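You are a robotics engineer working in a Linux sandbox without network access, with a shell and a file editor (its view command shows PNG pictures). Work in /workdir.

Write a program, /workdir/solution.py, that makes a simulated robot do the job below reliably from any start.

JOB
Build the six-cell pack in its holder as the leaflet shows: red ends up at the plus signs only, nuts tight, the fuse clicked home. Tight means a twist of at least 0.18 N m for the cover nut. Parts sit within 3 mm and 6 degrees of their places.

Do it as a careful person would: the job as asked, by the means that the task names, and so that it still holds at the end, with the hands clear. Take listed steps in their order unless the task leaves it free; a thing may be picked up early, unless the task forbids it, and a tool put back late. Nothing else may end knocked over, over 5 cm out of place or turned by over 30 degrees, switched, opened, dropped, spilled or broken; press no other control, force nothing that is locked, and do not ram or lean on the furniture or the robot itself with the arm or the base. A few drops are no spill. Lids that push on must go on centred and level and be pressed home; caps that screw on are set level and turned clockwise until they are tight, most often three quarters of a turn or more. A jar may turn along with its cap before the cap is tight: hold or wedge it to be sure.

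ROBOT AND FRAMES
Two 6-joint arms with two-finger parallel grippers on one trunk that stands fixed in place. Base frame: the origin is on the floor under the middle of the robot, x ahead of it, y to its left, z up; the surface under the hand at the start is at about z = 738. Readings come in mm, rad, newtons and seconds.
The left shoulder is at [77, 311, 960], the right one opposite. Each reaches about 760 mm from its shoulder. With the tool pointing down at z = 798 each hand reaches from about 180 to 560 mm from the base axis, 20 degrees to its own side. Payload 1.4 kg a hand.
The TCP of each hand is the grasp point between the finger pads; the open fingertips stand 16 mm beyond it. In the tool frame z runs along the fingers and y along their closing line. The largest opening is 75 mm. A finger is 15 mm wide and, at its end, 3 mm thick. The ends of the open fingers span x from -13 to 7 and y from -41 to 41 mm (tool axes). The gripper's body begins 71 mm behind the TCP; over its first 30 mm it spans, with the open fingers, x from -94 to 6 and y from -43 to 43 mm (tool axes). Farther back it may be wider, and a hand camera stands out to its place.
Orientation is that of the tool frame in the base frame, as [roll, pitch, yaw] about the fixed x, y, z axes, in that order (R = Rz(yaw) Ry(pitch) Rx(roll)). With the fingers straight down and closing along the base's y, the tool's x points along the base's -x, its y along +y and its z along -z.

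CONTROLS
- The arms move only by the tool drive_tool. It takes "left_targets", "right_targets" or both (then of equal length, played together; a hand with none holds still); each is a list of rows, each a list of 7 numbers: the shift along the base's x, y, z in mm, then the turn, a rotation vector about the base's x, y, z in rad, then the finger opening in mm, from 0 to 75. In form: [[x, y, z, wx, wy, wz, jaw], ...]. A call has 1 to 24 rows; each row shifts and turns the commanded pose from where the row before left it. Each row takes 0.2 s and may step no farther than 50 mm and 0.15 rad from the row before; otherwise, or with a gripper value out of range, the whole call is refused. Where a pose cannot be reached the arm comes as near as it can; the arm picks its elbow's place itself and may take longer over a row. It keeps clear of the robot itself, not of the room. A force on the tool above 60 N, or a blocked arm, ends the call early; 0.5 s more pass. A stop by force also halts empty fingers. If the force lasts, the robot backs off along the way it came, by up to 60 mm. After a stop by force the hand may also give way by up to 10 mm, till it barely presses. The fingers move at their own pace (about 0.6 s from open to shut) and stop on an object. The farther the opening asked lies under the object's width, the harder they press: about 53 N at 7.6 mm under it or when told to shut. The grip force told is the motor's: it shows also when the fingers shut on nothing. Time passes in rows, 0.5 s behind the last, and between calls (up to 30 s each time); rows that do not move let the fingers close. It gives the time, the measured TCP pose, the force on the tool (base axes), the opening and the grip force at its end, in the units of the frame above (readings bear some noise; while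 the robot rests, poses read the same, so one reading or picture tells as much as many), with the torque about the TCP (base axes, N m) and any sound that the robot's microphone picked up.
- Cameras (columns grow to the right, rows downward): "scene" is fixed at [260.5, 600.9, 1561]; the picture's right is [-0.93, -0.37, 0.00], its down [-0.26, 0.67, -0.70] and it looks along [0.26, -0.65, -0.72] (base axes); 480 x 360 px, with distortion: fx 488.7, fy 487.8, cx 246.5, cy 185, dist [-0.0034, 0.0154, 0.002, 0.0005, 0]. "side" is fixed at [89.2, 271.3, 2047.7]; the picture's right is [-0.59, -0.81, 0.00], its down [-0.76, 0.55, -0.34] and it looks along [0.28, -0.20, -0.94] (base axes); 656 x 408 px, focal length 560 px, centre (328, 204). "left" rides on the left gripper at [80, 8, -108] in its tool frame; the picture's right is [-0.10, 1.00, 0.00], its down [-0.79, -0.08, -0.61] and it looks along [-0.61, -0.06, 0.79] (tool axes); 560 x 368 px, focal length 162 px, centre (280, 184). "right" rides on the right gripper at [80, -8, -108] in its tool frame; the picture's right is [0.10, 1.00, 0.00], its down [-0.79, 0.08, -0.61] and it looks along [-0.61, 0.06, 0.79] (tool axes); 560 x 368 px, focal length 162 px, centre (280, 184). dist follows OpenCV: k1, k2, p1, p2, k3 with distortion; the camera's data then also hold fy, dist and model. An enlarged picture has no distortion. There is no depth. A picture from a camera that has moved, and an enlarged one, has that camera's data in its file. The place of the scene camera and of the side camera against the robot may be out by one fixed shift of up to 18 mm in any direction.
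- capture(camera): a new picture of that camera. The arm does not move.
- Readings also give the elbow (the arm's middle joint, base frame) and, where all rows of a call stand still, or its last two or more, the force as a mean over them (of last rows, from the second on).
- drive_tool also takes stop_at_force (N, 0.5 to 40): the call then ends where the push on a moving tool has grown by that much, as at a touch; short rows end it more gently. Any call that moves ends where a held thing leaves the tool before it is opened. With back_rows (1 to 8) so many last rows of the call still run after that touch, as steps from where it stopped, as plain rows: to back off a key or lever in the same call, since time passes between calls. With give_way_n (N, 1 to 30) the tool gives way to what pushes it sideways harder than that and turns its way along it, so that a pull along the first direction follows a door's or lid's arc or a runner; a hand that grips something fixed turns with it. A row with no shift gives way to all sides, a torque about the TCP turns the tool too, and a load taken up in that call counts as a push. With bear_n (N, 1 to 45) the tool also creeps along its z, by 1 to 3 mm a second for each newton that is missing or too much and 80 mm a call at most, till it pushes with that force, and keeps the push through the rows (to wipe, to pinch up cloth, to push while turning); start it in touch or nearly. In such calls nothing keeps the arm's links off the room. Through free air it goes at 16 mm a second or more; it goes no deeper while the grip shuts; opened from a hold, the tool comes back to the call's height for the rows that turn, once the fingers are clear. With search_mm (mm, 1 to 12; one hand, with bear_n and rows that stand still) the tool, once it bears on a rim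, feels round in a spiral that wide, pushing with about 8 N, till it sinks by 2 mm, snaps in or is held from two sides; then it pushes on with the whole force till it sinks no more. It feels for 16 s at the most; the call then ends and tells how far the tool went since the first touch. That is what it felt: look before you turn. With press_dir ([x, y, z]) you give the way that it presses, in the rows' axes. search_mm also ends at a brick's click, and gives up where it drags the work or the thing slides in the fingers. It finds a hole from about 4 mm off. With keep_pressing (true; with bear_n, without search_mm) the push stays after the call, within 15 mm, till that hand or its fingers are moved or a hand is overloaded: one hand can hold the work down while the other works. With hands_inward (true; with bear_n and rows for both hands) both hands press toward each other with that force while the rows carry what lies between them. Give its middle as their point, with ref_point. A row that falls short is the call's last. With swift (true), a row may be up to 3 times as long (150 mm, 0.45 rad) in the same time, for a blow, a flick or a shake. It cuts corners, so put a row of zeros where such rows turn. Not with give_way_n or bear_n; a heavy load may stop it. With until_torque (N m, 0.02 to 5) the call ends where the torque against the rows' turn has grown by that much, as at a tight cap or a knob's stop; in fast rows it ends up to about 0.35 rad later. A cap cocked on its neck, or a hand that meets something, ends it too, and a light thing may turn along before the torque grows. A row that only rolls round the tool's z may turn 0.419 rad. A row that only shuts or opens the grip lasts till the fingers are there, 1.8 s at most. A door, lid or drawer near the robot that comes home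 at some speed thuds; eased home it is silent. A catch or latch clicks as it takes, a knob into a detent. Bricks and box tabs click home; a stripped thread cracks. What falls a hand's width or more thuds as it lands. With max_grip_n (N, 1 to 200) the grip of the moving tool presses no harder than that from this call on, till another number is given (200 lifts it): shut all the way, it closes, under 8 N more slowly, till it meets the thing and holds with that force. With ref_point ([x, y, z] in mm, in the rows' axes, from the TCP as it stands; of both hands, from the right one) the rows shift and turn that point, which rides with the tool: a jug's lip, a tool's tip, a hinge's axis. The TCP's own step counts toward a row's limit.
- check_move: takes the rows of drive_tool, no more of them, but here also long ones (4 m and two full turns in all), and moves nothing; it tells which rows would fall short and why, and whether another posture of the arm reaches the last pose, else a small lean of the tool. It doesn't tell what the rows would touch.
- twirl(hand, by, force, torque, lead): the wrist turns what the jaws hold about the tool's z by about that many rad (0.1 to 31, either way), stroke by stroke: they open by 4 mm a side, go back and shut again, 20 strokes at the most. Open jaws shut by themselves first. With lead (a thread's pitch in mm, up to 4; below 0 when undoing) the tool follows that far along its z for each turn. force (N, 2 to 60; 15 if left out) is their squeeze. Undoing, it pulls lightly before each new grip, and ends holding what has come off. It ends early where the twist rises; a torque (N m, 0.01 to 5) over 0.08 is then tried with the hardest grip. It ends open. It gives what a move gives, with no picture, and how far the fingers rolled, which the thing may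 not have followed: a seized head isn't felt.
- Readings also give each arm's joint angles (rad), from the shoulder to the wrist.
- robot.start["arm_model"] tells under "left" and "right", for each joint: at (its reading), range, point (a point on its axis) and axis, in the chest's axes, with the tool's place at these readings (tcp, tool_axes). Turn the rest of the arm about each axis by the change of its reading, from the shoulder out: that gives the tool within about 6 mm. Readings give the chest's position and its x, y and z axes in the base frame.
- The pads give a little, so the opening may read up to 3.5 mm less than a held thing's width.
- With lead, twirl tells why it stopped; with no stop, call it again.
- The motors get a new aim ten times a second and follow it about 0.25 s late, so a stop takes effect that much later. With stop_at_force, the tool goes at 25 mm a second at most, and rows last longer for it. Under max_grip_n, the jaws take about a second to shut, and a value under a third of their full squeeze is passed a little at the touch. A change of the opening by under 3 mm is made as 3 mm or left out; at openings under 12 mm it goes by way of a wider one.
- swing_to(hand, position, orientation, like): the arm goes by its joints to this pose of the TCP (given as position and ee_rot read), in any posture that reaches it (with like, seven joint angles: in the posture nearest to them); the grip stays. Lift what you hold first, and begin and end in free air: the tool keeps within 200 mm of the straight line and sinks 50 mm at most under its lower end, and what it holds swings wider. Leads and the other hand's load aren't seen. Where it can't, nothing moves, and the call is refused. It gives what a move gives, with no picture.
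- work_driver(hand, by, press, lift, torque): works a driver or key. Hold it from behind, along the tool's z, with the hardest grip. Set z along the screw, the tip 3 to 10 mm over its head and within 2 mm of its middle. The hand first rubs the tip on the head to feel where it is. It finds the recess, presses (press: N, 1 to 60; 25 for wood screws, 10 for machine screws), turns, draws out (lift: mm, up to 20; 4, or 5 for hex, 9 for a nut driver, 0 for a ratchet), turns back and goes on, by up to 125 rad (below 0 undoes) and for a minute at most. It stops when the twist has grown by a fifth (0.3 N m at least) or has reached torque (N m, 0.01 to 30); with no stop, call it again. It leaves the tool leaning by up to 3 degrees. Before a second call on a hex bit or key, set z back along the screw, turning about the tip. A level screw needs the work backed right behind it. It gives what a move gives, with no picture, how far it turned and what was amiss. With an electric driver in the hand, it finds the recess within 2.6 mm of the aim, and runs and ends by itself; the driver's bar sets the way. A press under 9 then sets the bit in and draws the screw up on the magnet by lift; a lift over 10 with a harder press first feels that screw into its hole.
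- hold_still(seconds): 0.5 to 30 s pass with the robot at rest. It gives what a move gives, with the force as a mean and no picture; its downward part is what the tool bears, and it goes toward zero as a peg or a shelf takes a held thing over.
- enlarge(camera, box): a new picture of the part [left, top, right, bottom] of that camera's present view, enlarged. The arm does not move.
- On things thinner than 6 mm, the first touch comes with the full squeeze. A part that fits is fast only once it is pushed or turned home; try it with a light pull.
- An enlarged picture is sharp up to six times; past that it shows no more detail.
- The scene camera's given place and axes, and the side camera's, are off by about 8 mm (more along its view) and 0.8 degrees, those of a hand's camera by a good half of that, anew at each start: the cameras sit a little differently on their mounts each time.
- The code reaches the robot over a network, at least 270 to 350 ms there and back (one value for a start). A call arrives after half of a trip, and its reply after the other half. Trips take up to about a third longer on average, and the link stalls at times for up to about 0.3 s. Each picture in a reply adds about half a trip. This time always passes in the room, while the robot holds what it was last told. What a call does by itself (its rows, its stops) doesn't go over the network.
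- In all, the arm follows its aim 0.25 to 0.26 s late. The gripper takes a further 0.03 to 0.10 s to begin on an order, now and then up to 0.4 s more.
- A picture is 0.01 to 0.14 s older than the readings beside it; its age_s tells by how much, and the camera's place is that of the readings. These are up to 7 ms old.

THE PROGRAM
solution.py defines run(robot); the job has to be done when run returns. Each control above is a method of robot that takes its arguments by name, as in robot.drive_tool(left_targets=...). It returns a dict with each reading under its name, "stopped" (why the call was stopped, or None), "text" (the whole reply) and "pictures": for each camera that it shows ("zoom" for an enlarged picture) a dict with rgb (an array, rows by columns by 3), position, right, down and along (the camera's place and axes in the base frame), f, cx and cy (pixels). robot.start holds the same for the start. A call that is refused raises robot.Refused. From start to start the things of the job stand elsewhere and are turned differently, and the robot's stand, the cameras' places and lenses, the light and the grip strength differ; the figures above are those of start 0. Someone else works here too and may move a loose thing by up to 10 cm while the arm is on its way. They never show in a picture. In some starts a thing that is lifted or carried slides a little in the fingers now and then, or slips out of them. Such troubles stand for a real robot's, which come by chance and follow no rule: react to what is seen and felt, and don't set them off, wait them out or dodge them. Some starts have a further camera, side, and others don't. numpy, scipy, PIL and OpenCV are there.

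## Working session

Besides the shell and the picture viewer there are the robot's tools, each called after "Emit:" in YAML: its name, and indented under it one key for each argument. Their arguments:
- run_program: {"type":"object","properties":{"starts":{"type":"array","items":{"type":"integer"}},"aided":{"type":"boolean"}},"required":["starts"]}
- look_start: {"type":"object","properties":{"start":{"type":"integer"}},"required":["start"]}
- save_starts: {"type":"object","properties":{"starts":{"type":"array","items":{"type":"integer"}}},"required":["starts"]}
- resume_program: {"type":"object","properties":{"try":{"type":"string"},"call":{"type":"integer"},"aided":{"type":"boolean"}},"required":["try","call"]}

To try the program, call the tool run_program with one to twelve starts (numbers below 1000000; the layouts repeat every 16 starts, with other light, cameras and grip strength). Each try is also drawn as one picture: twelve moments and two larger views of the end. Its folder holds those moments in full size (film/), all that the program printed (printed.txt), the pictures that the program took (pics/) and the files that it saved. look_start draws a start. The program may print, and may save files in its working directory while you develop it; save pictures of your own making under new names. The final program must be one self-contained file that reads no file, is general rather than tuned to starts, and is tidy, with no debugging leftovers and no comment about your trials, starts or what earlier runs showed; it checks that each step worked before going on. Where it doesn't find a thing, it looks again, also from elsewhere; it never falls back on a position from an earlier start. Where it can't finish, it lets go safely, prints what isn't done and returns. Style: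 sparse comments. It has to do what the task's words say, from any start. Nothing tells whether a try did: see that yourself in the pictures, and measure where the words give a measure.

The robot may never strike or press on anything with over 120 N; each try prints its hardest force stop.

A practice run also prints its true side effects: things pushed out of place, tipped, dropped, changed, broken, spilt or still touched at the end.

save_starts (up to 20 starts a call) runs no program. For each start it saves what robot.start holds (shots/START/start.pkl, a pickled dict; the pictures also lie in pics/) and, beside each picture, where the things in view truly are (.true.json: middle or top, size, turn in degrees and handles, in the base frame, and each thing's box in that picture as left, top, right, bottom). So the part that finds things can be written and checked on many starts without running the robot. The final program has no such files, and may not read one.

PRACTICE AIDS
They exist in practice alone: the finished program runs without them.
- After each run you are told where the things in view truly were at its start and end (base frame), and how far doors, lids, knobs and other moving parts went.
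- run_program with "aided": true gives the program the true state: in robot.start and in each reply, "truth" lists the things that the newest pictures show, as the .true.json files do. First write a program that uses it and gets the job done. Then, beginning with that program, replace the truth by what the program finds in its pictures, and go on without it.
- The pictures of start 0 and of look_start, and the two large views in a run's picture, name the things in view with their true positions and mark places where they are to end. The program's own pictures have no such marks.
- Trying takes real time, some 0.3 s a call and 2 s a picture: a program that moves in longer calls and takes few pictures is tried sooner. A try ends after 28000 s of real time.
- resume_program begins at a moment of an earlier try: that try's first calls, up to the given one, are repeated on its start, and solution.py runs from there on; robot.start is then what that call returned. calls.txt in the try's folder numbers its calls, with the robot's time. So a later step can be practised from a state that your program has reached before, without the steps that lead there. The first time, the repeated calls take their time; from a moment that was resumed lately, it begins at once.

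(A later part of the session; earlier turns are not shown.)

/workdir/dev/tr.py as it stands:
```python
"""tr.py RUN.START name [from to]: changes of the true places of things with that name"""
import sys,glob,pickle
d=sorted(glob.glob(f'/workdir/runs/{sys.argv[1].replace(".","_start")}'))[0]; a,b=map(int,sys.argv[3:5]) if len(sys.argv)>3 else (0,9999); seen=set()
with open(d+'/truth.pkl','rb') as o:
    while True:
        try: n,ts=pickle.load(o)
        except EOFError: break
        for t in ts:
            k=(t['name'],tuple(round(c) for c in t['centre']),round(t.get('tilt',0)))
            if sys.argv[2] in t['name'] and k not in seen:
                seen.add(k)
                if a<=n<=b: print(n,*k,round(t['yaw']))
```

```bash
cd /workdir && python dev/lg.py 036.45 636 690 | head -70; python dev/tr.py 036.45 fuse 600 700; cat runs/036_start45/printed.txt | tail -5; grep -n "^64[3-8]\|^ *64[3-8]" runs/036_start45/calls.txt | cut -c1-250
```

```text
== 036_start45
 @637 rise<tighten NUT s0.93 n105 [508.4 126.5 827.8] [-0.5 -0.3 140.3] moved[-0.1 -0.2 0.5] 0.1s
 RISE nut 0.53
#638 l tighten<finish n5 [505.5 122.5 892.5] y48 t20 miss[-0.7 2.1 -3.3] F[0 0 -1] M[0.02 0.02 -0.01] w29.1/0 
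STEP 10 call 638 t=1156/898 cpu 73
STOPOVER left ease 0.59 w31.7 sw-12 x-5 from [444.1 76.7 755.4] y43 t23 to [329.7 118.3 755.5] y-30 t10
PICK fuse left ease 0.59 w31.7 sw-12 x-5 from [444.1 76.7 755.4] y43 t23 to [329.7 118.3 755.5] y-30 t10
#639 l cross n10 [440.6 83.1 809.2] y31 t23 miss[1.8 2.3 3.6] F[-1 1 2] w42.9/0 
 @640 sight FUSE s0.64 n145 [446 86 742.7] [73.7 -11.5 47.7] moved[-4.6 -0.5 2.9]
 @640 sight FUSE s0.70 n165 [446.6 86.2 741.8] [74.7 -14.1 47.8] moved[-4 -0.3 2]
#641 l pick n3 [436.4 82.2 780.8] y32 t25 miss[1.2 0.9 3.4] F[1 0 1] w42.9/0 
#642 l trim n1 [436.4 82.2 780.8] y32 t25 miss[-0.6 0.5 -0.7] F[0 1 0] w42.9/0 
 @643 sight FUSE s0.73 n175 [446.3 86.4 742.2] [72.7 -15 48.4] moved[-0.3 0.2 0.3]
 @643 sight FUSE s0.73 n175 [446.3 86.4 742.2] [72.7 -15 48.4] moved[-0.3 0.2 0.3]
#644 l pick n4 [438.8 77.3 757.2] y32 t26 miss[-0.1 -0.9 -0.5] F[0 0 2] w42.9/0 
#645 l pick n1 [438.8 77.3 754.2] y32 t26 miss[-0.2 -1.3 2.4] F[-2 1 3] w42.9/0 
 NOTE 646 stopped in row 1 (left hand): the force on the tool passed its limit at 60 N (the readings are from after the stop); the commanded pose is now the measured one
>> fuse: stopped in row 1 (left hand): the force on the tool passed its limit at 60 N (the readings are from after the stop); the commanded pose is now the measured one
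#647 l withdraw n5 [440.7 74.3 759.3] y32 t26 miss[-0.8 1 -1.6] F[0 1 1] w20.7/59 
#649 l cross n33 [279 -55.6 804.9] y-61 t11 miss[1.1 0.2 0.8] F[-2 4 1] w20.4/59 
 @650 sight_held FUSE s0.44 n42 [294.4 -60.5 791.8] [89.4 -1.6 -58.6] moved[1.7 -0 1.7]
 @650 sight_held FUSE s0.96 n77 [297.6 -64 787.2] [88.5 -11.3 -58.3] moved[3.7 -1.1 -6.1]
#651 l set_down n7 [275.5 -55.3 768] y-62 t-0 miss[0.8 1.1 -1.3] F[-4 6 2] w20.4/59 
#652 l trim n1 [275.5 -55.3 768] y-62 t-0 miss[-0.5 0.5 0.1] F[-1 2 0] w20.4/59 
#653 l set_down n3 [275.5 -55.3 758] y-62 t-0 miss[-1 -0.6 1.6] F[0 -3 1] w20.4/59 
#654 l let_go grip 32 F[0 1 1] w32.4/0
#655 l let_go n4 [275.5 -55.3 803] y-62 t-0 miss[-1.5 2.7 -3.8] F[-3 6 0] w32.4/0 
#657 l cross n29 [250 400 950] y10 t-0 miss[0.8 0.2 -0.1] F[1 0 1] w32.4/0 
#658 l cross n23 [510.6 79.2 910.5] y5 t20 miss[-2.1 0.1 -0.7] F[0 0 1] w51.3/0 
 @660 rise FUSE s0.26 n38 [513.7 79.6 845.8] [0.8 -0.4 -84.7] moved[0.1 0 5.9]
#661 l cross n16 [300 230 1060] y-10 t20 miss[-0.6 -0.6 0.5] F[1 0 1] w51.3/0 
#662 l overlook grip 75 F[0 0 0] w75.0/0
#663 r cross n12 [300 -230 1060] y10 t20 miss[1.8 1.4 -4.4] F[0 0 1] w27.0/0 
#664 r overlook grip 75 F[0 0 -1] w75.0/0
SURVEY 0.4s table 734.4 
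 holder [513.8 79.3 743] [0 0 -85.2] 
 case [513.3 79.5 743] [0 0 -84.6] 
 cell block [478.4 344.4 732.1] [0.1 0.6 165.7] 
 fuse block [423.4 194.4 731.5] [-0 -0.1 95.1] 
 fuse [292.8 -54.4 738.1] [90.1 -0 -61]
STOPOVER left ease 1.60 w29 sw0 x0 from [289.5 -56.2 751] y-151 t5 to [291.9 176.7 751.8] y-60 t5
PICK fuse left ease 1.60 w29 sw0 x0 from [289.5 -56.2 751] y-151 t5 to [291.9 176.7 751.8] y-60 t5
#677 r cross n12 [250 -400 950] y-10 t-0 miss[3.3 3.4 -1.3] F[0 0 0] w75.0/0 
#679 l cross n36 [289.5 -56.2 801] y-151 t5 miss[0.1 -0.9 2.2] F[0 0 2] w48.9/0 
 @680 sight FUSE s0.83 n189 [288.3 -59.7 738.4] [88.3 0.2 -62.5] moved[-4.6 -5.3 0.3]
 @680 sight FUSE s0.72 n161 [290.2 -58.7 739.4] [92.4 0.3 -62.3] moved[-2.6 -4.3 1.3]
#681 l pick n4 [285.3 -61.3 771.4] y-152 t7 miss[0.1 -0.8 2.3] F[0 -1 2] w48.9/0 
#682 l trim n1 [285.3 -61.3 771.4] y-152 t7 miss[-0.6 0.8 -1] F[-1 1 0] w48.9/0 
 @683 sight FUSE s0.89 n194 [288.3 -59.6 738.3] [88.2 -0.8 -61.5] moved[0 0.2 -0]
 @683 sight FUSE s0.89 n196 [288.6 -59.7 738.6] [88.4 0.6 -62.7] moved[0.3 0.1 0.3]
#684 l pick n3 [285.6 -61.4 751.6] y-153 t7 miss[-1 0.3 1.4] F[-2 1 2] w48.9/0 
#685 l trim n1 [285.6 -61.4 751.6] y-153 t7 miss[-0.7 0.5 1.3] F[-1 1 3] w48.9/0 
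#686 l trim n1 [285.6 -61.4 751.6] y-153 t7 miss[-1.8 -0.4 1.8] F[1 -4 2] w48.9/0 
#687 l trim n1 [285.6 -61.4 751.6] y-153 t7 miss[-0.3 0.5 1.4] F[-2 3 3] w48.9/0 
#688 l pick n1 [285.6 -61.4 748.6] y-153 t7 miss[-0.2 0.4 4.1] F[-3 4 5] w48.9/0 
#689 l pick grip 0 F[-1 1 3] w28.2/59
#690 l pick n5 [285.6 -61.4 788.6] y-153 t7 miss[0.5 1.1 -8.8] F[-2 4 -1] w28.2/59 
646 plug-in fuse (455, 88, 743) 67 41
647 plug-in fuse (454, 88, 743) 68 40
648 plug-in fuse (309, -48, 884) 85 -52
649 plug-in fuse (294, -60, 785) 85 -61
651 plug-in fuse (291, -56, 744) 87 -62
652 plug-in fuse (290, -56, 745) 87 -62
653 plug-in fuse (289, -57, 737) 87 -62
654 plug-in fuse (289, -57, 735) 90 -62
689 plug-in fuse (292, -62, 735) 90 -63
690 plug-in fuse (290, -58, 761) 90 -63
692 plug-in fuse (297, 177, 887) 92 29
693 plug-in fuse (297, 179, 789) 92 30
695 plug-in fuse (298, 180, 745) 92 30
696 plug-in fuse (293, 183, 746) 92 30
697 plug-in fuse (294, 181, 749) 92 30
698 plug-in fuse (295, 181, 742) 91 30
699 plug-in fuse (294, 179, 735) 90 33
fuse: stopped in row 1 (left hand): the force on the tool passed its limit at 60 N (the readings are from after the stop); the commanded pose is now the measured one
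The pack is built.
643:643 1168.7 s enlarge
644:644 1170.6 s drive_tool
645:645 1171.6 s drive_tool
646:646 1172.8 s drive_tool
647:647 1174.6 s drive_tool
648:648 1181.5 s drive_tool
```

```bash
cd /workdir && python dev/tr.py 036.45 fuse 0 646; python dev/see.py 036.45 2 1.0 640 643
```

```text
1 plug-in fuse (451, 87, 741) 73 50
1 fuse block (424, 200, 739) 0 -85
646 plug-in fuse (455, 88, 743) 67 41
```

View /workdir/out/a.png

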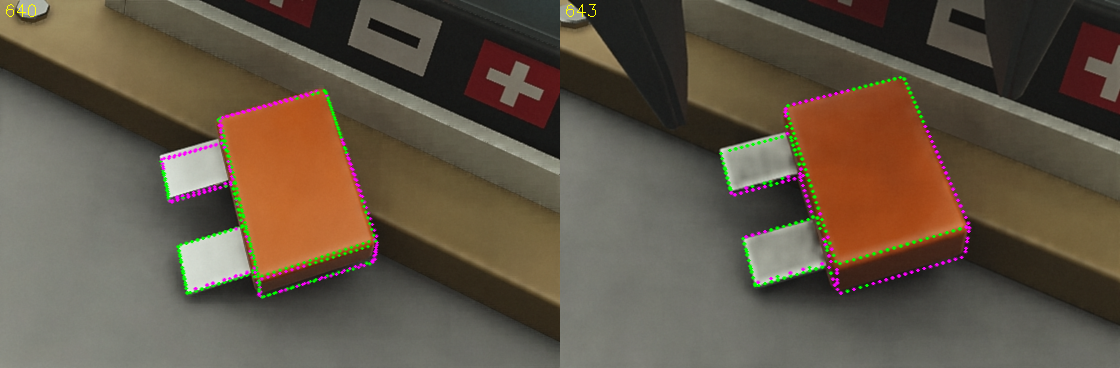

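```bash
cd /workdir && python dev/lg.py 036.56; python dev/tr.py 036.56 board 0 700 | head -60
```

```text
== 036_start56
 |0@43 r2.1 |1@76 r1.8 |2@108 l1.9 |3@137 l1.3 |4@169 l1.3 |5@200 l1.3 |6@233 via l0.9 via r0.9 l0.8
   280 >> contact board: the contact board is not in the fingers as it was taken
 via r0.9 via r0.9 l0.8
   366 >> contact board: the contact board is not in the fingers as it was taken
 via l0.9 via r0.9 l0.8
   445 >> contact board: the contact board is not in the fingers as it was taken
 via l0.9 via r0.9 l0.8
   525 >> contact board: the contact board is not in the fingers as it was taken
 via r0.9 l0.8 |7@613 r1.2 |8@664 r1.7 |9@824 r1.2 |10@1008 via r1.6 r1.6
   NOTE 1117 heard: snap stopped in row 5 (right hand): the arm was blocked; the commanded pose is now the measured one
   1125 >> The pack is built.
 calls 1125 real 2365.0 cpu 122.83
1 contact board (421, -33, 746) 0 87
243 contact board (417, -32, 777) 1 87
245 contact board (366, 100, 907) 9 -179
246 contact board (338, 177, 798) 0 -120
248 contact board (339, 178, 755) 0 -120
249 contact board (340, 179, 755) 1 -120
250 contact board (341, 178, 747) 1 -120
251 contact board (341, 178, 746) 0 -120
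261 contact board (344, 179, 746) 0 -120
262 contact board (341, 175, 776) 1 -120
264 contact board (402, 0, 876) 1 -90
274 contact board (400, 0, 876) 1 -90
279 contact board (399, 0, 912) 1 -90
281 contact board (399, 0, 913) 1 -90
282 contact board (341, 116, 900) 71 -37
283 contact board (339, 117, 852) 71 -37
285 contact board (344, 117, 810) 71 -32
286 contact board (343, 119, 804) 71 -31
287 contact board (343, 118, 795) 71 -31
288 contact board (324, 111, 746) 0 -23
323 contact board (323, 110, 746) 0 -23
324 contact board (322, 106, 775) 1 -23
326 contact board (387, -80, 892) 0 -120
327 contact board (391, -121, 795) 1 -150
329 contact board (389, -122, 754) 0 -150
330 contact board (389, -122, 752) 0 -150
331 contact board (390, -121, 753) 1 -150
332 contact board (392, -120, 756) 1 -150
333 contact board (394, -119, 750) 2 -150
334 contact board (394, -119, 746) 0 -150
342 contact board (395, -119, 746) 0 -149
343 contact board (392, -121, 782) 1 -149
345 contact board (403, -2, 876) 0 -91
357 contact board (402, -2, 876) 1 -92
362 contact board (400, -2, 908) 1 -92
364 contact board (592, -18, 870) 0 -87
368 contact board (591, -17, 867) 1 -87
369 contact board (360, 165, 943) 71 -12
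370 contact board (340, 181, 846) 72 5
372 contact board (341, 180, 803) 71 -1
373 contact board (343, 179, 804) 71 -1
374 contact board (344, 179, 805) 71 -2
375 contact board (345, 178, 797) 71 -2
376 contact board (321, 168, 746) 0 12
405 contact board (321, 167, 746) 0 12
406 contact board (320, 167, 782) 0 12
408 contact board (380, 73, 896) 5 -80
409 contact board (388, -63, 791) 1 -150
411 contact board (387, -62, 751) 1 -150
412 contact board (387, -58, 747) 1 -150
413 contact board (389, -58, 750) 1 -150
414 contact board (390, -60, 753) 0 -150
415 contact board (392, -63, 749) 1 -150
416 contact board (392, -63, 746) 0 -150
426 contact board (394, -64, 746) 0 -150
427 contact board (391, -66, 780) 1 -150
429 contact board (402, -3, 875) 0 -91
439 contact board (399, -2, 875) 1 -91
440 contact board (400, -2, 875) 1 -91
444 contact board (398, -2, 910) 1 -90
```

```bash
cd /workdir && python dev/lg.py 036.56 256 284 | cut -c1-170; python dev/lg.py 036.56 358 367 | cut -c1-170; python dev/see.py 036.56 2 1.0 280 363 366 445
```

```text
== 036_start56
 @256 sight BOARD s0.94 n766 [340 180.8 747.4] [-0.2 -0.1 -119.7] moved[0 0.8 -0.1]
 @256 sight BOARD s0.94 n764 [340 180.8 747.4] [-0.2 -0.1 -119.7] moved[0 0.8 -0.1]
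 @256 sight BOARD s0.94 n763 [340 180.8 747.4] [-0.2 -0.1 -119.7] moved[-0 0 -0]
#257 r pick n4 [320.2 145.9 784] y60 t35 miss[2 0.4 0.6] F[0 0 1] w68.9/0 
#258 r trim n1 [320.2 145.9 784] y60 t35 miss[0.6 -0 -1] F[1 2 0] w68.9/0 
 @259 sight BOARD s0.90 n655 [339.7 181.2 746.8] [-0.2 -0.2 -119.7] moved[-0.3 0.4 -0.7]
 @259 sight BOARD s0.90 n655 [339.7 181.2 746.8] [-0.2 -0.2 -119.7] moved[-0.3 0.4 -0.7]
 @259 sight BOARD s0.91 n659 [339.7 181.2 746.8] [-0.2 -0.2 -119.7] moved[0 0 -0]
#260 r pick n3 [319.9 146.4 764.2] y60 t35 miss[0.6 0.2 -0.6] F[-2 -6 2] w68.9/0 
#261 r pick grip 0 F[-1 0 0] w47.9/57
#262 r pick n5 [319.9 146.4 804.2] y60 t35 miss[-0.7 -3.1 -8.6] F[2 2 -3] w47.9/57 
 @263 sight_held BOARD s0.89 n544 [339.9 178.4 777.3] [-0.2 -1.2 -119.9] moved[-0.1 -0.3 -1.1]
 @263 sight_held BOARD s0.90 n544 [340 178.4 777.3] [-0.2 -1.2 -119.9] moved[-0.8 -1.7 -15.6]
#264 r cross n15 [400.3 -39.5 895.1] y90 t35 miss[0.9 1.6 -0] F[5 2 0] w47.9/57 
PICK contact board left ease 0.80 w49.0 sw0 x-34 from [401.1 44 888.2] y-90 t71 to [588.2 26.9 842.2] y-89 t70
#266 l cross n28 [401 44 938.3] y-90 t71 miss[-0.6 0.9 -1.4] F[-1 0 2] w68.9/0 
 @267 sight BOARD s0.87 n384 [402.9 -1.4 877.4] [0.5 -1.1 -90.2] moved[1.9 -2.7 0.3]
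 @267 sight BOARD s0.84 n380 [403.1 -1.5 877.4] [0.5 -1.1 -90] moved[2.1 -2.8 0.3]
 @267 sight BOARD s0.85 n382 [403.1 -1.5 877.4] [0.6 -1.1 -90] moved[0.1 -0.1 0]
#268 l pick n4 [402.9 41.3 908.3] y-90 t71 miss[0.8 0.3 -0.1] F[0 0 0] w68.9/0 
 @269 sight BOARD s0.65 n89 [401.4 -4.9 877.3] [0.4 -0.8 -90.1] moved[-1.6 -3.5 -0]
 @269 sight BOARD s0.67 n100 [402.3 -5.2 877.4] [0.2 -0.8 -87.4] moved[-0.7 -3.8 -0]
 @269 sight BOARD s0.66 n95 [401.8 -5.9 877.4] [0.3 -0.7 -88.5] moved[-0.4 -0.7 0]
#270 l pick n3 [400.3 37.4 888.4] y-87 t71 miss[0.2 -0.5 -1.6] F[4 0 -1] w68.9/0 
#271 l trim n1 [400.3 37.4 888.4] y-87 t71 miss[-1.3 0.3 -3.8] F[1 1 0] w68.9/0 
#272 l trim n1 [400.3 37.4 888.4] y-87 t71 miss[0.9 0.2 0.9] F[2 0 -1] w68.9/0 
#273 l trim n1 [400.3 37.4 888.4] y-87 t71 miss[0.8 -0.1 1.3] F[0 0 1] w68.9/0 
#274 l pick grip 0 F[-1 0 -1] w48.6/57
#275 r let_go grip 60 F[0 0 0] w59.8/0
#276 r let_go n4 [400.3 -39.5 940.1] y90 t35 miss[-0.9 2.1 -6.9] F[-5 -2 -3] w59.8/0 
#278 r cross n25 [250 -400 950] y-10 t-0 miss[2.5 -0.3 -2.4] F[0 0 0] w59.8/0 
#279 l pick n5 [400.3 37.4 928.4] y-87 t71 miss[-0.8 0.5 -1.1] F[-2 0 -2] w48.6/56 
 @280 sight_held BOARD s0.47 n56 [400.6 -6.1 916.3] [-0.9 -1.1 -88.2] moved[0.5 0.3 0.1]
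 @280 sight_held BOARD s0.52 n156 [397.9 -6.6 932.3] [0.3 -18.7 -89.5] moved[-2.1 1.4 1.4]
>> contact board: the contact board is not in the fingers as it was taken
#281 l withdraw n5 [400.3 37.4 929.4] y-87 t71 miss[-0.6 0.6 -1.4] F[0 1 0] w48.6/57 
#283 l cross n26 [339.7 121.1 890.8] y-30 t-2 miss[-2.5 -0.1 4.8] F[3 -1 1] w48.6/56 
 @284 sight_held BOARD s0.90 n133 [338.2 118.7 851.6] [-6 71.4 -36.3] moved[-1.9 0.2 1.3]
 @284 sight_held BOARD s0.95 n142 [337.4 119.8 853.8] [-7.1 71.2 -37.6] moved[-15.1 8.7 0.3]
== 036_start56
#358 r let_go grip 60 F[1 0 0] w59.8/0
#359 r let_go n4 [400.3 -39.7 941.3] y90 t36 miss[-0.6 0 -7] F[-2 -2 -2] w59.8/0 
#361 r cross n25 [250 -400 950] y-10 t-0 miss[3.7 0.6 -1.7] F[2 1 0] w59.8/0 
#362 l pick n5 [403.5 36.2 928.9] y-93 t71 miss[-0.9 0.3 -5.1] F[0 0 -4] w48.3/56 
 @363 sight_held BOARD s0.51 n66 [397.3 -6.7 912.2] [-0.4 -0.6 -94.1] moved[-2.8 1 -1.5]
 @363 sight_held BOARD s0.57 n76 [399.4 -2.2 910.7] [-0.2 -0.3 -94.1] moved[-0.6 6.4 -18]
#364 l cross n15 [590.5 26.8 881.1] y-88 t70 miss[0.5 -3.1 1] F[1 0 2] w48.3/57 
#365 r cross n23 [557.5 -91.9 923.7] y20 t45 miss[0.1 -0.9 0.7] F[-1 -1 1] w74.9/0 
 @366 sight_held BOARD s0.38 n49 [590.2 -20.4 871.7] [0.5 -0.5 -89.2] moved[1 -0.1 0.3]
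 @366 sight_held BOARD s0.39 n63 [586.7 -13.9 851.4] [0.5 23.4 -88.7] moved[-2.4 8.1 -34.7]
>> contact board: the contact board is not in the fingers as it was taken
#367 r cross n23 [250 -400 950] y-10 t-0 miss[3.6 1.1 -2] F[1 0 0] w74.9/0 
```

View /workdir/out/a.png

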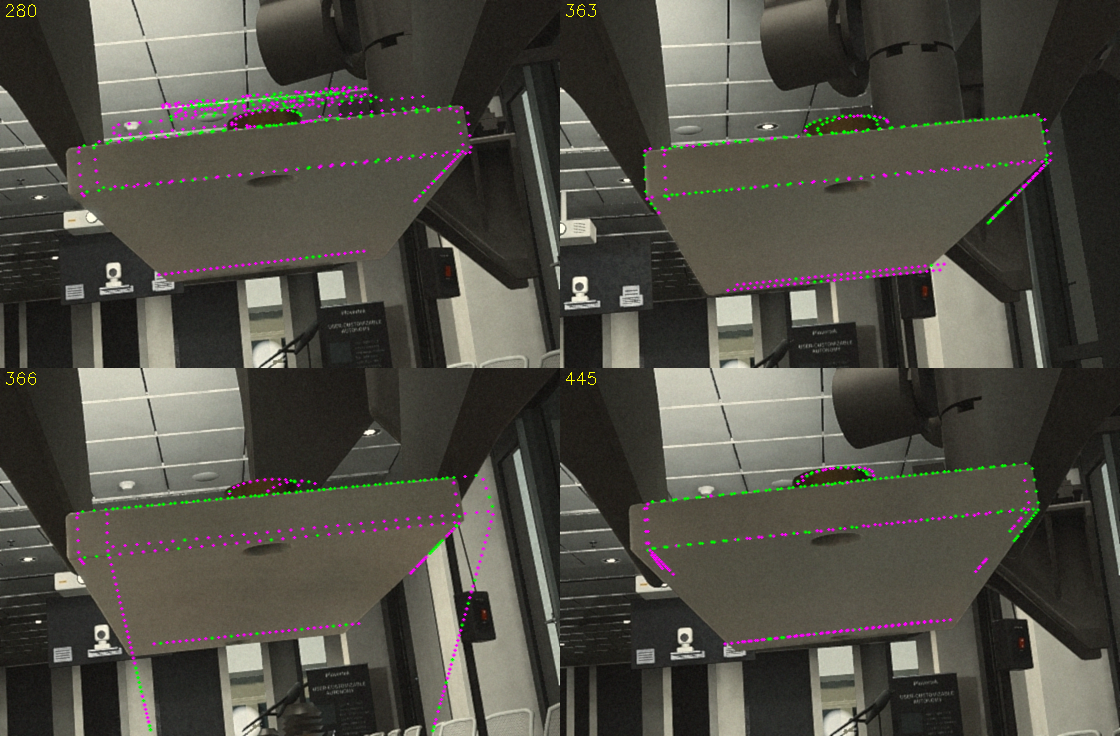

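```bash
cd /workdir && cat src/b_vision.py
```

```text
# ------------------------------------------------- shapes and model fitting

PAINT = {
    "table": (125, 125, 128), "wood": (205, 160, 122), "block": (170, 138, 88), "white": (228, 228, 228),
    "case": (74, 74, 77), "hole": (22, 22, 22), "red": (200, 52, 50), "yellow": (235, 205, 85),
    "teal": (45, 125, 140), "green": (45, 125, 75), "orange": (245, 140, 50), "brass": (150, 120, 40),
    "lid": (68, 70, 75), "glass": (125, 140, 148), "finger": (38, 38, 38), "metal": (np.nan,) * 3,
}


def tone(rgb):
    return np.log(np.asarray(rgb, np.float32) + 14.0)


class Solid:
    """A convex piece: its bounding planes, and points along the edges that are worth looking for."""

    def __init__(self, corners, paint, lines=(), step=1.5):
        self.corners = np.array(corners, float)
        planes = ConvexHull(self.corners).equations
        planes = planes[np.unique(planes.round(5), axis=0, return_index=True)[1]]
        self.normals, self.offsets = planes[:, :3], -planes[:, 3]
        self.middle = self.corners.mean(0)
        self.radius = norm(self.corners - self.middle, axis=1).max()
        self.paint = np.array(PAINT[paint], float)
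        self.points, self.tangents, self.barrel = np.zeros((0, 3)), np.zeros((0, 3)), None
        for a, b in lines:
            a, b = np.array(a, float), np.array(b, float)
            n = max(2, int(round(norm(b - a) / step)))
            self.add(a + np.outer((np.arange(n) + 0.5) / n, b - a), np.tile(unit(b - a), (n, 1)))

    def add(self, points, tangents):
        self.points, self.tangents = np.vstack([self.points, points]), np.vstack([self.tangents, tangents])

    def edges(self, eye):
        if self.barrel is None:
            return self.points, self.tangents
        x, y, r, heights = self.barrel
        to_eye = eye[:2] - (x, y)
        spread = np.arccos(min(1.0, r / max(norm(to_eye), 1e-6)))
        sides = [np.c_[np.tile((x + r * np.cos(a), y + r * np.sin(a)), (len(heights), 1)), heights]
                 for a in (heading(to_eye) - spread, heading(to_eye) + spread)]
        return np.vstack([self.points, *sides]), np.vstack([self.tangents, np.tile(EZ, (2 * len(heights), 1))])


def box(middle, size, paint, step=1.5):
    signs = np.array(list(itertools.product((-1, 1), repeat=3)))
    corners = np.array(middle) + signs * np.array(size) / 2
    thin = int(np.argmin(size))
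    lines = [(corners[i], corners[j]) for i, j in itertools.combinations(range(8), 2)
             if (signs[i] != signs[j]).sum() == 1
             and (size[thin] > 0.3 or signs[i, thin] == signs[j, thin] == np.sign(middle[thin]))]
    return Solid(corners, paint, lines, step)


def drum(x, y, r, z0, z1, paint, step=1.5, rims=(0, 1), sides=True):
    a = np.arange(24) * np.pi / 12
    solid = Solid([(x + r * np.cos(t), y + r * np.sin(t), z) for t in a for z in (z0, z1)], paint)
    a = np.linspace(0, 2 * np.pi, max(12, int(round(2 * np.pi * r / step))), endpoint=False)
    for z in np.array((z0, z1))[list(rims)]:
        solid.add(np.c_[x + r * np.cos(a), y + r * np.sin(a), 0 * a + z], np.c_[-np.sin(a), np.cos(a), 0 * a])
    if sides:
        n = max(2, int(round((z1 - z0) / step)))
        solid.barrel = (x, y, r, z0 + (z1 - z0) * (np.arange(n) + 0.5) / n)
    return solid


def spot(x, y, r, z, paint, step=1.2):
    return drum(x, y, r, z - 0.05, z + 0.05, paint, step, rims=(1,), sides=False)


def corners_of(shape):
    return np.vstack([s.corners for s in shape])


def cast(shape, T, eye, rays, grow=0.0):
    """Distance to the first hit along each unit ray, and the colour expected there."""
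    eye, rays = apply(inv(T), eye), rays @ T[:3, :3]
    depth, colour = np.full(len(rays), np.inf), np.tile(np.array(PAINT["table"], float), (len(rays), 1))
    middles, radii = np.array([s.middle for s in shape]) - eye, np.array([s.radius for s in shape]) + 2 * abs(grow)
    passing = (middles @ rays.T) ** 2 > ((middles**2).sum(1) - radii**2)[:, None]
    for i in np.flatnonzero(passing.any(1)):
        s, near = shape[i], np.flatnonzero(passing[i])
        slope = rays[near] @ s.normals.T
        t = (s.offsets + grow - s.normals @ eye) / np.where(abs(slope) < 1e-9, 1e-9, slope)
        enter = np.where(slope < 0, t, -np.inf)
        first = enter.max(1)
        hit = (first < np.where(slope >= 0, t, np.inf).min(1)) & (first > 0) & (first < depth[near])
        upward = s.normals[enter[hit].argmax(1)] @ T[2, :3]
        depth[near[hit]] = first[hit]
        colour[near[hit]] = np.outer(0.58 + 0.42 * np.clip(upward, -0.3, 1), s.paint)
    return depth, colour


def camera_pose(picture):
    U, _, V = np.linalg.svd(np.c_[picture["right"], picture["down"], picture["along"]])
    return pose(picture["position"], U @ V)


class View:
    """One picture, with the true pose of its camera."""

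    def __init__(self, picture, T, arm=None, q=None):
        self.picture, self.rgb, self.T = picture, picture["rgb"], T
        self.arm, self.q, self.tool = arm, q, arm and T @ inv(arm.eye)
        self.f = np.full(2, float(picture["f"]))
        self.centre = np.array([picture["cx"], picture["cy"]]) - 0.5
        self.size = np.array(self.rgb.shape[1::-1])

    def smooth(self):
        return cv2.GaussianBlur(self.rgb.astype(np.float32), (0, 0), 0.7)

    def shades(self):
        """Each pixel's colour against that of the grey table."""
        return tone(self.smooth) - self.arm.grey

    def project(self, X):
        c = apply(inv(self.T), X)
        return self.centre + self.f * c[..., :2] / np.maximum(c[..., 2:], 1.0)

    def rays(self, uv):
        xy = (np.asarray(uv, float) - self.centre) / self.f
        return unit(np.concatenate([xy, np.ones_like(xy[..., :1])], -1)) @ self.T[:3, :3].T

    def on_level(self, uv, z):
        d = self.rays(uv)
        return self.T[:3, 3] + d * (z - self.T[2, 3]) / np.minimum(d[..., 2:], -1e-3)

    def inside(self, uv, border=3):
        return ((uv >= border) & (uv < self.size - 1 - border)).all(-1)

    def sample(self, image, uv):
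        uv = uv.astype(np.float32)
        return cv2.remap(image, uv[..., 0], uv[..., 1], cv2.INTER_LINEAR, borderMode=cv2.BORDER_REPLICATE)


def shape_edges(shape, eye):
    return map(np.vstack, zip(*(s.edges(eye) for s in shape)))


class Outline:
    """The edges of a shape that a view should show, each with the change of colour across it.

    Faint edges may or may not show, as the light falls.
    """

    def __init__(self, view, shape, T, others=(), border=3):
        eye = view.T[:3, 3]
        points, tangents = shape_edges(shape, apply(inv(T), eye))
        X = apply(T, points)
        uv, reach = view.project(X), norm(X - eye, axis=1)
        along = view.project(X + 0.1 * tangents @ T[:3, :3].T) - uv
        keep = np.flatnonzero(view.inside(uv, border) & (norm(along, axis=1) > 0.025 * view.f[0] / reach))
        for body, at, grow in [(shape, T, -0.12), *others]:
            keep = keep[cast(body, at, eye, unit(X[keep] - eye), grow)[0] > reach[keep] - 0.3]
        cells = (uv[keep] * np.median(reach) / (0.8 * view.f)).round() @ (1, 1e4)
        keep = keep[np.sort(np.unique(cells, return_index=True)[1])]
        normal = unit(along[keep]) @ [[0, 1], [-1, 0]]
        rays = view.rays(np.vstack([uv[keep] + 1.3 * normal, uv[keep] - 1.3 * normal]))
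        depth, colour = cast(shape, T, eye, rays)
        for body, at, _ in others:
            d, c = cast(body, at, eye, rays)
            behind = (d < depth) & (d > np.tile(reach[keep], 2))
            depth[behind], colour[behind] = d[behind], c[behind]
        change = np.subtract(*np.split(tone(colour), 2))
        self.faint = norm(change, axis=1) < 0.25
        self.change = np.nan_to_num(unit(change)) * ~self.faint[:, None]
        self.index, self.points, self.uv, self.normal = keep, points[keep], uv[keep], normal

    def match(self, change, some=slice(None)):
        """How well each measured change of colour (edges by anything by 3) suits its edge, 0 to 1."""
        size = norm(change, axis=-1)
        agree = np.einsum("n...c,nc->n...", change, self.change[some]) / (size + 1e-6)
        agree[~self.change[some].any(1)] = 0.75
        return size / (size + 0.12) * np.clip(0.25 + 0.85 * agree, 0, 1)

    def candidates(self, view, span):
        """Offsets along the normals at which the picture has an edge, and their worth."""
        steps = np.arange(-span - 2, span + 2.1, 0.5)
        line = self.uv[:, None] + steps[:, None] * self.normal[:, None]
        side = (self.normal @ [[0, 1], [-1, 0]])[:, None]
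        profile = sum(view.sample(view.smooth, line + k * side) for k in (-1.2, 0, 1.2)) / 3
        slope = norm(profile[:, 2:] - profile[:, :-2], axis=-1)
        before, here, after = slope[:, 1:-3], slope[:, 2:-2], slope[:, 3:-1]
        shades = tone(profile)
        worth = self.match(shades[:, 6:] - shades[:, :-6]) * ((here >= before) & (here > after))
        bend = np.minimum(before - 2 * here + after, -1e-6)
        return steps[3:-3] + 0.25 * np.clip((before - after) / bend, -1, 1), np.where(worth > 0.25, worth, 0)


def pixel_slopes(view, T, points):
    """How each point's pixel moves when the body is shifted and turned in its own axes."""
    M = inv(view.T) @ T
    c = apply(M, points)
    J = np.zeros((len(c), 2, 3))
    J[:, 0, 0], J[:, 1, 1] = view.f[0] / c[:, 2], view.f[1] / c[:, 2]
    J[:, :, 2] = -view.f * c[:, :2] / c[:, 2:] ** 2
    J = J @ M[:3, :3]
    return np.concatenate([J, np.cross(points[:, None], J)], axis=2)


def carried(cov, T, frame):
    """Covariance of a body's pose (own axes) that rides on a frame whose pose has covariance cov."""
    M = inv(T) @ frame
    A = np.kron(np.eye(2), M[:3, :3])
    A[:3, 3:] = np.cross(M[:3, 3], M[:3, :3].T).T
    return A @ cov @ A.T


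def spread(shift, turn, T=np.eye(4), frame=np.eye(4)):
    """The same for a frame that is unsure by shift (mm) and turn (deg)."""
    return carried(np.diag(np.r_[np.ones(3) * shift, np.ones(3) * rad(turn)] ** 2), T, frame)


def blend(estimates):
    """The likeliest pose, given several (pose, covariance) estimates of it."""
    origin = estimates[0][0]
    weights = [inv(cov) for _, cov in estimates]
    pulls = [W @ untwist(inv(origin) @ T) for W, (T, _) in zip(weights, estimates)]
    return origin @ twist(np.linalg.solve(sum(weights), sum(pulls)))


class Fit:
    """score: the share of the expected edges that were found. info: what they tell about the pose."""

    def __init__(self, T, count=0, expected=0, info=np.zeros((6, 6))):
        self.T, self.count, self.expected, self.info = T, count, expected, info
        self.score = count / max(1, expected)
        self.good = self.score > max(0.5, 0.8 - count / 80) and count > 10

    def cov(self, prior=1e4 * np.eye(6)):
        return inv(self.info + inv(prior))


def refine(views, shape, T, cov, others=(), spans=(8, 4, 2.5), prior=None):
    """Pulls a pose onto the edges in the views."""
    prior, stiffness = T if prior is None else prior, inv(cov)
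    for span in spans:
        seen = []
        for view in views:
            outline = Outline(view, shape, T, others)
            if len(outline.uv):
                J = np.einsum("nk,nkj->nj", outline.normal, pixel_slopes(view, T, outline.points))
                seen.append((J, outline.faint[:, None], *outline.candidates(view, span)))
        if not seen:
            return Fit(T)
        J, faint, offsets, worth = map(np.vstack, zip(*seen))
        worth = worth * np.where(faint, 0.7 * (span < 6), 1)
        rows, step, drift = np.arange(len(J)), np.zeros(6), untwist(inv(prior) @ T)
        for width in np.geomspace(0.6 * span, max(0.6, 0.15 * span), 8):
            miss = offsets - (J @ step)[:, None]
            weight = worth / (1 + (miss / width) ** 2) ** 2
            best = weight.argmax(1)
            miss, weight = miss[rows, best], weight[rows, best] / max(3.0, width**2)
            info = J.T @ (J * weight[:, None])
            step += np.linalg.solve(info + stiffness, J.T @ (weight * miss) - stiffness @ (drift + step))
        T = T @ twist(step)
    near = abs(miss) < np.maximum(1.0, 0.3 * norm(J[:, :3], axis=1))
    found = (near & (worth[rows, best] > 0.3))[~faint[:, 0]]
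    return Fit(T, int(found.sum()), len(found), info)


def nudged(view, T, point, shift, cov):
    """The likeliest pose that moves the pixel of one of the body's points by shift."""
    goal = view.project(apply(T, point)) + shift
    for _ in range(3):
        J = pixel_slopes(view, T, point[None])[0]
        T = T @ twist(cov @ J.T @ np.linalg.solve(J @ cov @ J.T + np.eye(2), goal - view.project(apply(T, point))))
    return T


def edge_maps(rgb, scale):
    """For each pixel: the change of colour along x and along y, and the direction of its edge (doubled)."""
    shades = cv2.GaussianBlur(tone(rgb), (0, 0), 0.75 * scale)
    gx, gy = (cv2.Sobel(shades, cv2.CV_32F, *d) * np.float32(0.3 * scale) for d in ((1, 0), (0, 1)))
    xx, xy, yy = (np.einsum("ijc,ijc->ij", a, b)[..., None] for a, b in ((gx, gx), (gx, gy), (gy, gy)))
    size = np.sqrt(xx + yy + 1e-9)
    return np.dstack([gx, gy, (xx - yy) / size, 2 * xy / size]) / (size + 0.12)


def slide(view, shape, guesses, reach, others, keep):
    """Slides each guess across the picture by up to reach (px); gives the best as (guess, point on it, shift)."""
    cell = int(reach / 16) + 1
    reach = cell * (int(reach / cell) + 1)
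    outlines = [(T, o) for T in guesses if (~(o := Outline(view, shape, T, others)).faint).sum() >= 12]
    if not outlines:
        return []
    uv = np.vstack([o.uv for _, o in outlines]).round().astype(int)
    low, size = uv.min(0), np.ptp(uv, axis=0) + 2 * reach + 1
    maps = edge_maps(cv2.getRectSubPix(view.rgb, size, low - reach + (size - 1) / 2), max(1.5, cell))
    shifts, results = np.dstack(np.meshgrid(*[np.arange(-reach, reach + 1, cell)] * 2)).reshape(-1, 2), []
    for T, outline in outlines:
        some = np.flatnonzero(~outline.faint)
        some = some[np.unique(np.linspace(0, len(some) - 1, 200).astype(int))]
        (nx, ny), change = outline.normal[some].T[..., None], outline.change[some]
        weights = np.float32(np.hstack([nx * change, ny * change, nx**2 - ny**2, 2 * nx * ny])) / len(some) ** 0.8
        score = sum(maps[y:y + 2 * reach + 1:cell, x:x + 2 * reach + 1:cell] @ w
                    for (x, y), w in zip(outline.uv[some].round().astype(int) - low, weights)).ravel()
        for _ in range(min(keep, 3)):
            k = score.argmax()
            results.append((score[k], T, outline.points.mean(0), shifts[k]))
            score[norm(shifts - shifts[k], axis=1) < 2 + 2 * cell] = -1
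    return [result[1:] for result in sorted(results, key=FIRST, reverse=True)[:keep]]


def locate(view, shape, guesses, cov, slack, others=(), keep=3):
    """The best fit among the guesses, which may be off by slack (mm)."""
    reach = slack * view.f[0] / max(40.0, apply(inv(view.T), guesses[0][:3, 3])[2])
    fits = [refine([view], shape, nudged(view, *result, cov), cov, others, (max(6.0, reach / 6), 5, 2.5), result[0])
            for result in slide(view, shape, guesses, reach, others, keep)]
    return max(fits, key=lambda f: f.score * np.sqrt(f.count), default=Fit(guesses[0]))


def agreement(view, shape, T, others):
    """The share of a shape's image that has the hue it should have."""
    uv, eye = view.project(apply(T, corners_of(shape))), view.T[:3, 3]
    uv = np.dstack(np.meshgrid(*np.linspace(uv.min(0), uv.max(0), 30).T)).reshape(-1, 2)
    depth, colour = cast(shape, T, eye, view.rays(uv))
    shown = np.isfinite(depth + colour[:, 0]) & view.inside(uv)
    for body, at, grow in others:
        shown &= cast(body, at, eye, view.rays(uv), grow)[0] > depth
    wanted, seen = (c[shown] - c[shown].mean(1, keepdims=True) for c in (tone(colour), view.sample(view.shades, uv[None])[0]))
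    alike = (norm(unit(seen) - unit(wanted), axis=1) < 0.7) & (norm(seen, axis=1) > 0.2 * norm(wanted, axis=1))
    return np.where(norm(wanted, axis=1) > 0.2, alike, norm(seen, axis=1) < 0.3).sum() / max(1, shown.sum())
```

```bash
cd /workdir && cat dev/spy.py | head -120; cat dev/see.py; cat dev/build.py; cat exp/e20.py exp/e21.py
```

```text
import pickle as _pk, time as _tm, sys as _sys, os as _os, traceback as _tb, builtins as _bi
np.set_printoptions(precision=2, suppress=True, linewidth=220)
_log=None; _n=[0,0]
def say(*a):
    print(*[round(float(x),2) if isinstance(x,(float,np.floating)) else x for x in a],file=_log,flush=True)
def print(*a,**k):
    if 'file' not in k: _bi.print('>>',*a,file=_log,flush=True)
    _bi.print(*a,**k)
def _who(depth=2,n=2):
    f=_sys._getframe(depth); out=[]
    while f and len(out)<n:
        if f.f_code.co_name not in('play','move','shift','zoom','look','<lambda>','_play','_locate','_zoom','_grip','<listcomp>','<genexpr>'): out.append(f.f_code.co_name)
        f=f.f_back
    return '<'.join(out)
def show(T): return f"{np.round(T[:3,3],1)} {np.round(np.degrees(Rotation.from_matrix(T[:3,:3]).as_euler('xyz')),1)}"
def showtool(T): return f"{np.round(T[:3,3],1)} y{np.degrees(heading(np.cross(T[:3,1],EZ))):.0f} t{np.degrees(np.arctan2(-T[2,0],-T[2,2])):.0f}"
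class _Robot:
    def __init__(s,r): s._r=r; s.start=r.start; s.Refused=r.Refused
    def __getattr__(s,name):
        f=getattr(s._r,name)
        def call(**k):
            _n[1]+=1; r=f(**k)
            if _n[1]>globals().get('MOST',1400): raise RuntimeError('dev abort')
            if name not in('enlarge','capture') and _notes(r): say('   NOTE',_n[1],*_notes(r))
            if r.get('truth'):
                with open('truth.pkl','ab') as o: _pk.dump((_n[1],r['truth']),o)
            if name=='drive_tool':
                with open('rows.pkl','ab') as o: _pk.dump((_n[1],k,{a:b for a,b in r.items() if a not in('pictures','truth')}),o)
            return r
        return call
def _notes(r): return [l for l in r['text'].split('\n') if l and not l.startswith(('time:','left_','right_','chest','stops so far','left joints allow','right joints allow'))]
def _state(self): return f"F{np.round(self.read('contact_force')).astype(int)} M{np.round(self.read('torque'),2)} w{self.width}/{self.read('grip_force'):.0f}"
_play0=Arm.play
def _play(self,path,loads=None,**o):
    try: _play0(self,path,loads,**o)
    finally:
        if abs(self.load).max()>0: o=dict(o,load=round(float(self.load[2]),1))
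        say(f"#{_n[1]} {self.hand[0]} {_who()} n{len(path)} {showtool(path[-1])} miss{np.round(self.T[:3,3]-path[-1][:3,3],1)}",_state(self),o or '')
Arm.play=_play
_grip0=Arm.grip
def _grip(self,jaw,*a,**k):
    n=_n[1]; _grip0(self,jaw,*a,**k)
    if n<_n[1]: say(f"#{_n[1]} {self.hand[0]} {_who()} grip {jaw:.0f}",_state(self))
Arm.grip=_grip
def _wrap(cls,name,after=None,before=None):
    f=getattr(cls,name)
    def _locate(*a,**k):
        if before: before(*a,**k)
        t=_tm.process_time(); r=f(*a,**k); t=_tm.process_time()-t
        if after: after(r,t,*a)
        return r
    setattr(cls,name,_locate)
def _plan(p): return p and f"{p.arm.hand} ease {p.ease:.2f} w{p.width}{' RELAY'*bool(p.then)} sw{np.degrees(p.swivel):.0f} x{apply(p.grasp,PINCH)[0]:.0f} from {showtool(p.start@p.grasp)} to {showtool(p.goal@p.grasp)}"
_wrap(Gauge,'read',lambda r,t,g,*a: say('   GAUGE',show(inv(pose(g.seat[:3,3]*(1,1,0)))@g.pose@inv(pose(R=g.seat[:3,:3]))),'hold',show(g.arm.hold)))
_wrap(Job,'rise',lambda r,t,j,arm,thing,*a: say('   RISE',thing.kind.name,r))
_wrap(Bench,'pick',before=lambda j,thing,plan: say('PICK',thing.kind.name,_plan(plan)))
_wrap(Bench,'stopover',lambda r,t,*a: say('STOPOVER',_plan(r),f'{t:.1f}s'))
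_wrap(Bench,'survey',lambda r,t,j,*a: say('SURVEY',f'{t:.1f}s table {j.table:.1f}',*[f'\n      {x.kind.name} {show(x.T)}' for x in j.built[:2]+j.loose]))
_KINDS={k.name:k for k in list(globals().values()) if isinstance(k,Kind)}
def _keep(j,n,*a):
    say(f'STEP {n-2} call {_n[1]} t={j.arms[0].reply["time"]:.0f}/{j.arms[1].reply["time"]:.0f} cpu {_tm.process_time():.0f}')
    _pk.dump(dict(call=_n[1],table=j.table,built=[(t.kind.name,t.T) for t in j.built],loose=[(t.kind.name,t.T) for t in j.loose],
        arms=[{k:v for k,v in a.__dict__.items() if k not in('robot','reply','held')} for a in j.arms]),open(f'state{n-2}.pkl','wb'))
_wrap(Job,'step',before=_keep)
def restore(robot,path):
    d=_pk.load(open(path,'rb')); robot.start=dict(robot.start,pictures={a['hand']:a['lens'] for a in d['arms']})
    j=Job(robot); j.table=d['table']; j.built,j.loose=([Thing(_KINDS[k],T) for k,T in d[key]] for key in('built','loose'))
    for a,x in zip(j.arms,d['arms']): a.__dict__.update(x)
    _n[1]=d['call']; return j
_zoom0=Arm.view
def _zoom(self,frame):
    v=_zoom0(self,frame); v.n=_n[1]
    if _sys._getframe(2).f_code.co_name=='panorama': return v
    _os.makedirs('v',exist_ok=True)
    cv2.imwrite(f'v/{v.n:04d}.png',v.rgb[:,:,::-1])
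    _pk.dump(dict(f=v.f[0],cx=v.centre[0]+.5,cy=v.centre[1]+.5,T=v.T,tool=v.tool,q=v.q,hand=self.hand,width=self.width,grey=self.grey,who=_who()),open(f'v/{v.n:04d}.pkl','wb'))
    return v
Arm.view=_zoom
def _name(shape):
    return next((k for k,x in globals().items() if x is shape),f'shape{len(shape)}')
_locate0=locate
def _locate(view,shape,guesses,cov,slack,others=(),keep=3):
    t=_tm.process_time(); f=_locate0(view,shape,guesses,cov,slack,others,keep); t=_tm.process_time()-t
    n=getattr(view,'n',0)
    if _who(n=1) in('trials','proof'): return f
    say(f"  @{n} {_who(n=2)} {_name(shape)} s{f.score:.2f} n{f.count} {show(f.T)} moved{np.round(f.T[:3,3]-guesses[0][:3,3],1)} {t:.1f}s")
    if n:
        with open(f'v/{n:04d}.fits','ab') as o: _pk.dump(dict(shape=_name(shape),T=f.T,guesses=guesses,cov=cov,slack=slack,others=[(_name(s),T,g) for s,T,g in others],score=f.score),o)
    return f
locate=_locate
_run0=run
def run(robot):
    global _log
    _log=open('log.txt','w'); _pk.dump({a:b for a,b in robot.start.items() if a!='pictures'},open('start.pkl','wb')); t=_tm.time()
    try: _run0(_Robot(robot))
    except Exception:
        _tb.print_exc(file=_log); _bi.print(_tb.format_exc()[-600:])
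    say('calls',_n[1],'real',_tm.time()-t,'cpu',_tm.process_time())
"""see.py RUN cols scale n1 n2 ... : tiles the pictures of a run with their fits"""
from lib import *
def run_dir(r): return sorted(glob.glob(f'/workdir/runs/{r.replace(".","_start")}*'))[0]
def get(r,n):
    d=load(f'{run_dir(r)}/v/{n:04d}.pkl'); d['rgb']=cv2.imread(f'{run_dir(r)}/v/{n:04d}.png')[:,:,::-1].copy()
    v=View(d,d['T']); v.arm=type('A',(),dict(width=d['width'],grey=d.get('grey',tone(np.median(d['rgb'],axis=(0,1)))))); v.tool=d['tool']; v.d=d; v.fits=[]
    f=f'{run_dir(r)}/v/{n:04d}.fits'
    if os.path.exists(f):
        with open(f,'rb') as o:
            while True:
                try: v.fits.append(pickle.load(o))
                except EOFError: break
    def shp(s): return globals()[s] if s in globals() else fingers(d['width']) if s=='shape4' else HOLDER+CASE
    for x in v.fits: x['shape']=shp(x['shape']); x['others']=[(shp(s),T,g) for s,T,g in x['others']]
    return v
if __name__=='__main__':
    os.path.exists('/workdir/out/a.png') and os.remove('/workdir/out/a.png')
    r,cols,k=sys.argv[1],int(sys.argv[2]),float(sys.argv[3]); ims=[]
    for n in sys.argv[4:]:
        plain=n.endswith('p'); v=get(r,int(n.rstrip('p'))); im=cv2.resize(v.rgb[:,:,::-1],None,fx=k,fy=k,interpolation=cv2.INTER_CUBIC)
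        for x in ([] if plain else v.fits): im=overlay(v,[(x['shape'],x['T'])],k,x['others'],im)
        im=np.ascontiguousarray(im[::-1,::-1]); cv2.putText(im,n,(4,16),0,0.55,(0,255,255),1); ims.append(im)
    while len(ims)%cols: ims.append(0*ims[0])
    cv2.imwrite('/workdir/out/a.png',np.vstack([np.hstack(ims[i:i+cols]) for i in range(0,len(ims),cols)]))
"""build.py [main.py] : dev build (logging + optional replacement run); build.py final : the plain program"""
import glob,sys
text=''.join(open(f).read() for f in sorted(glob.glob('/workdir/src/[a-y]_*.py')))
if sys.argv[1:]!=['final']:
    for f in sys.argv[1:]: text+='\n\n'+open(f).read()
    text+='\n\n'+open('/workdir/dev/spy.py').read()
open('/workdir/solution.py','w').write(text)
compile(text,'solution.py','exec'); print(len(text.split('\n')),'lines')
LEAFLET=[LEAFLET[7],LEAFLET[10]]; MOST=420
MOST=1150
```

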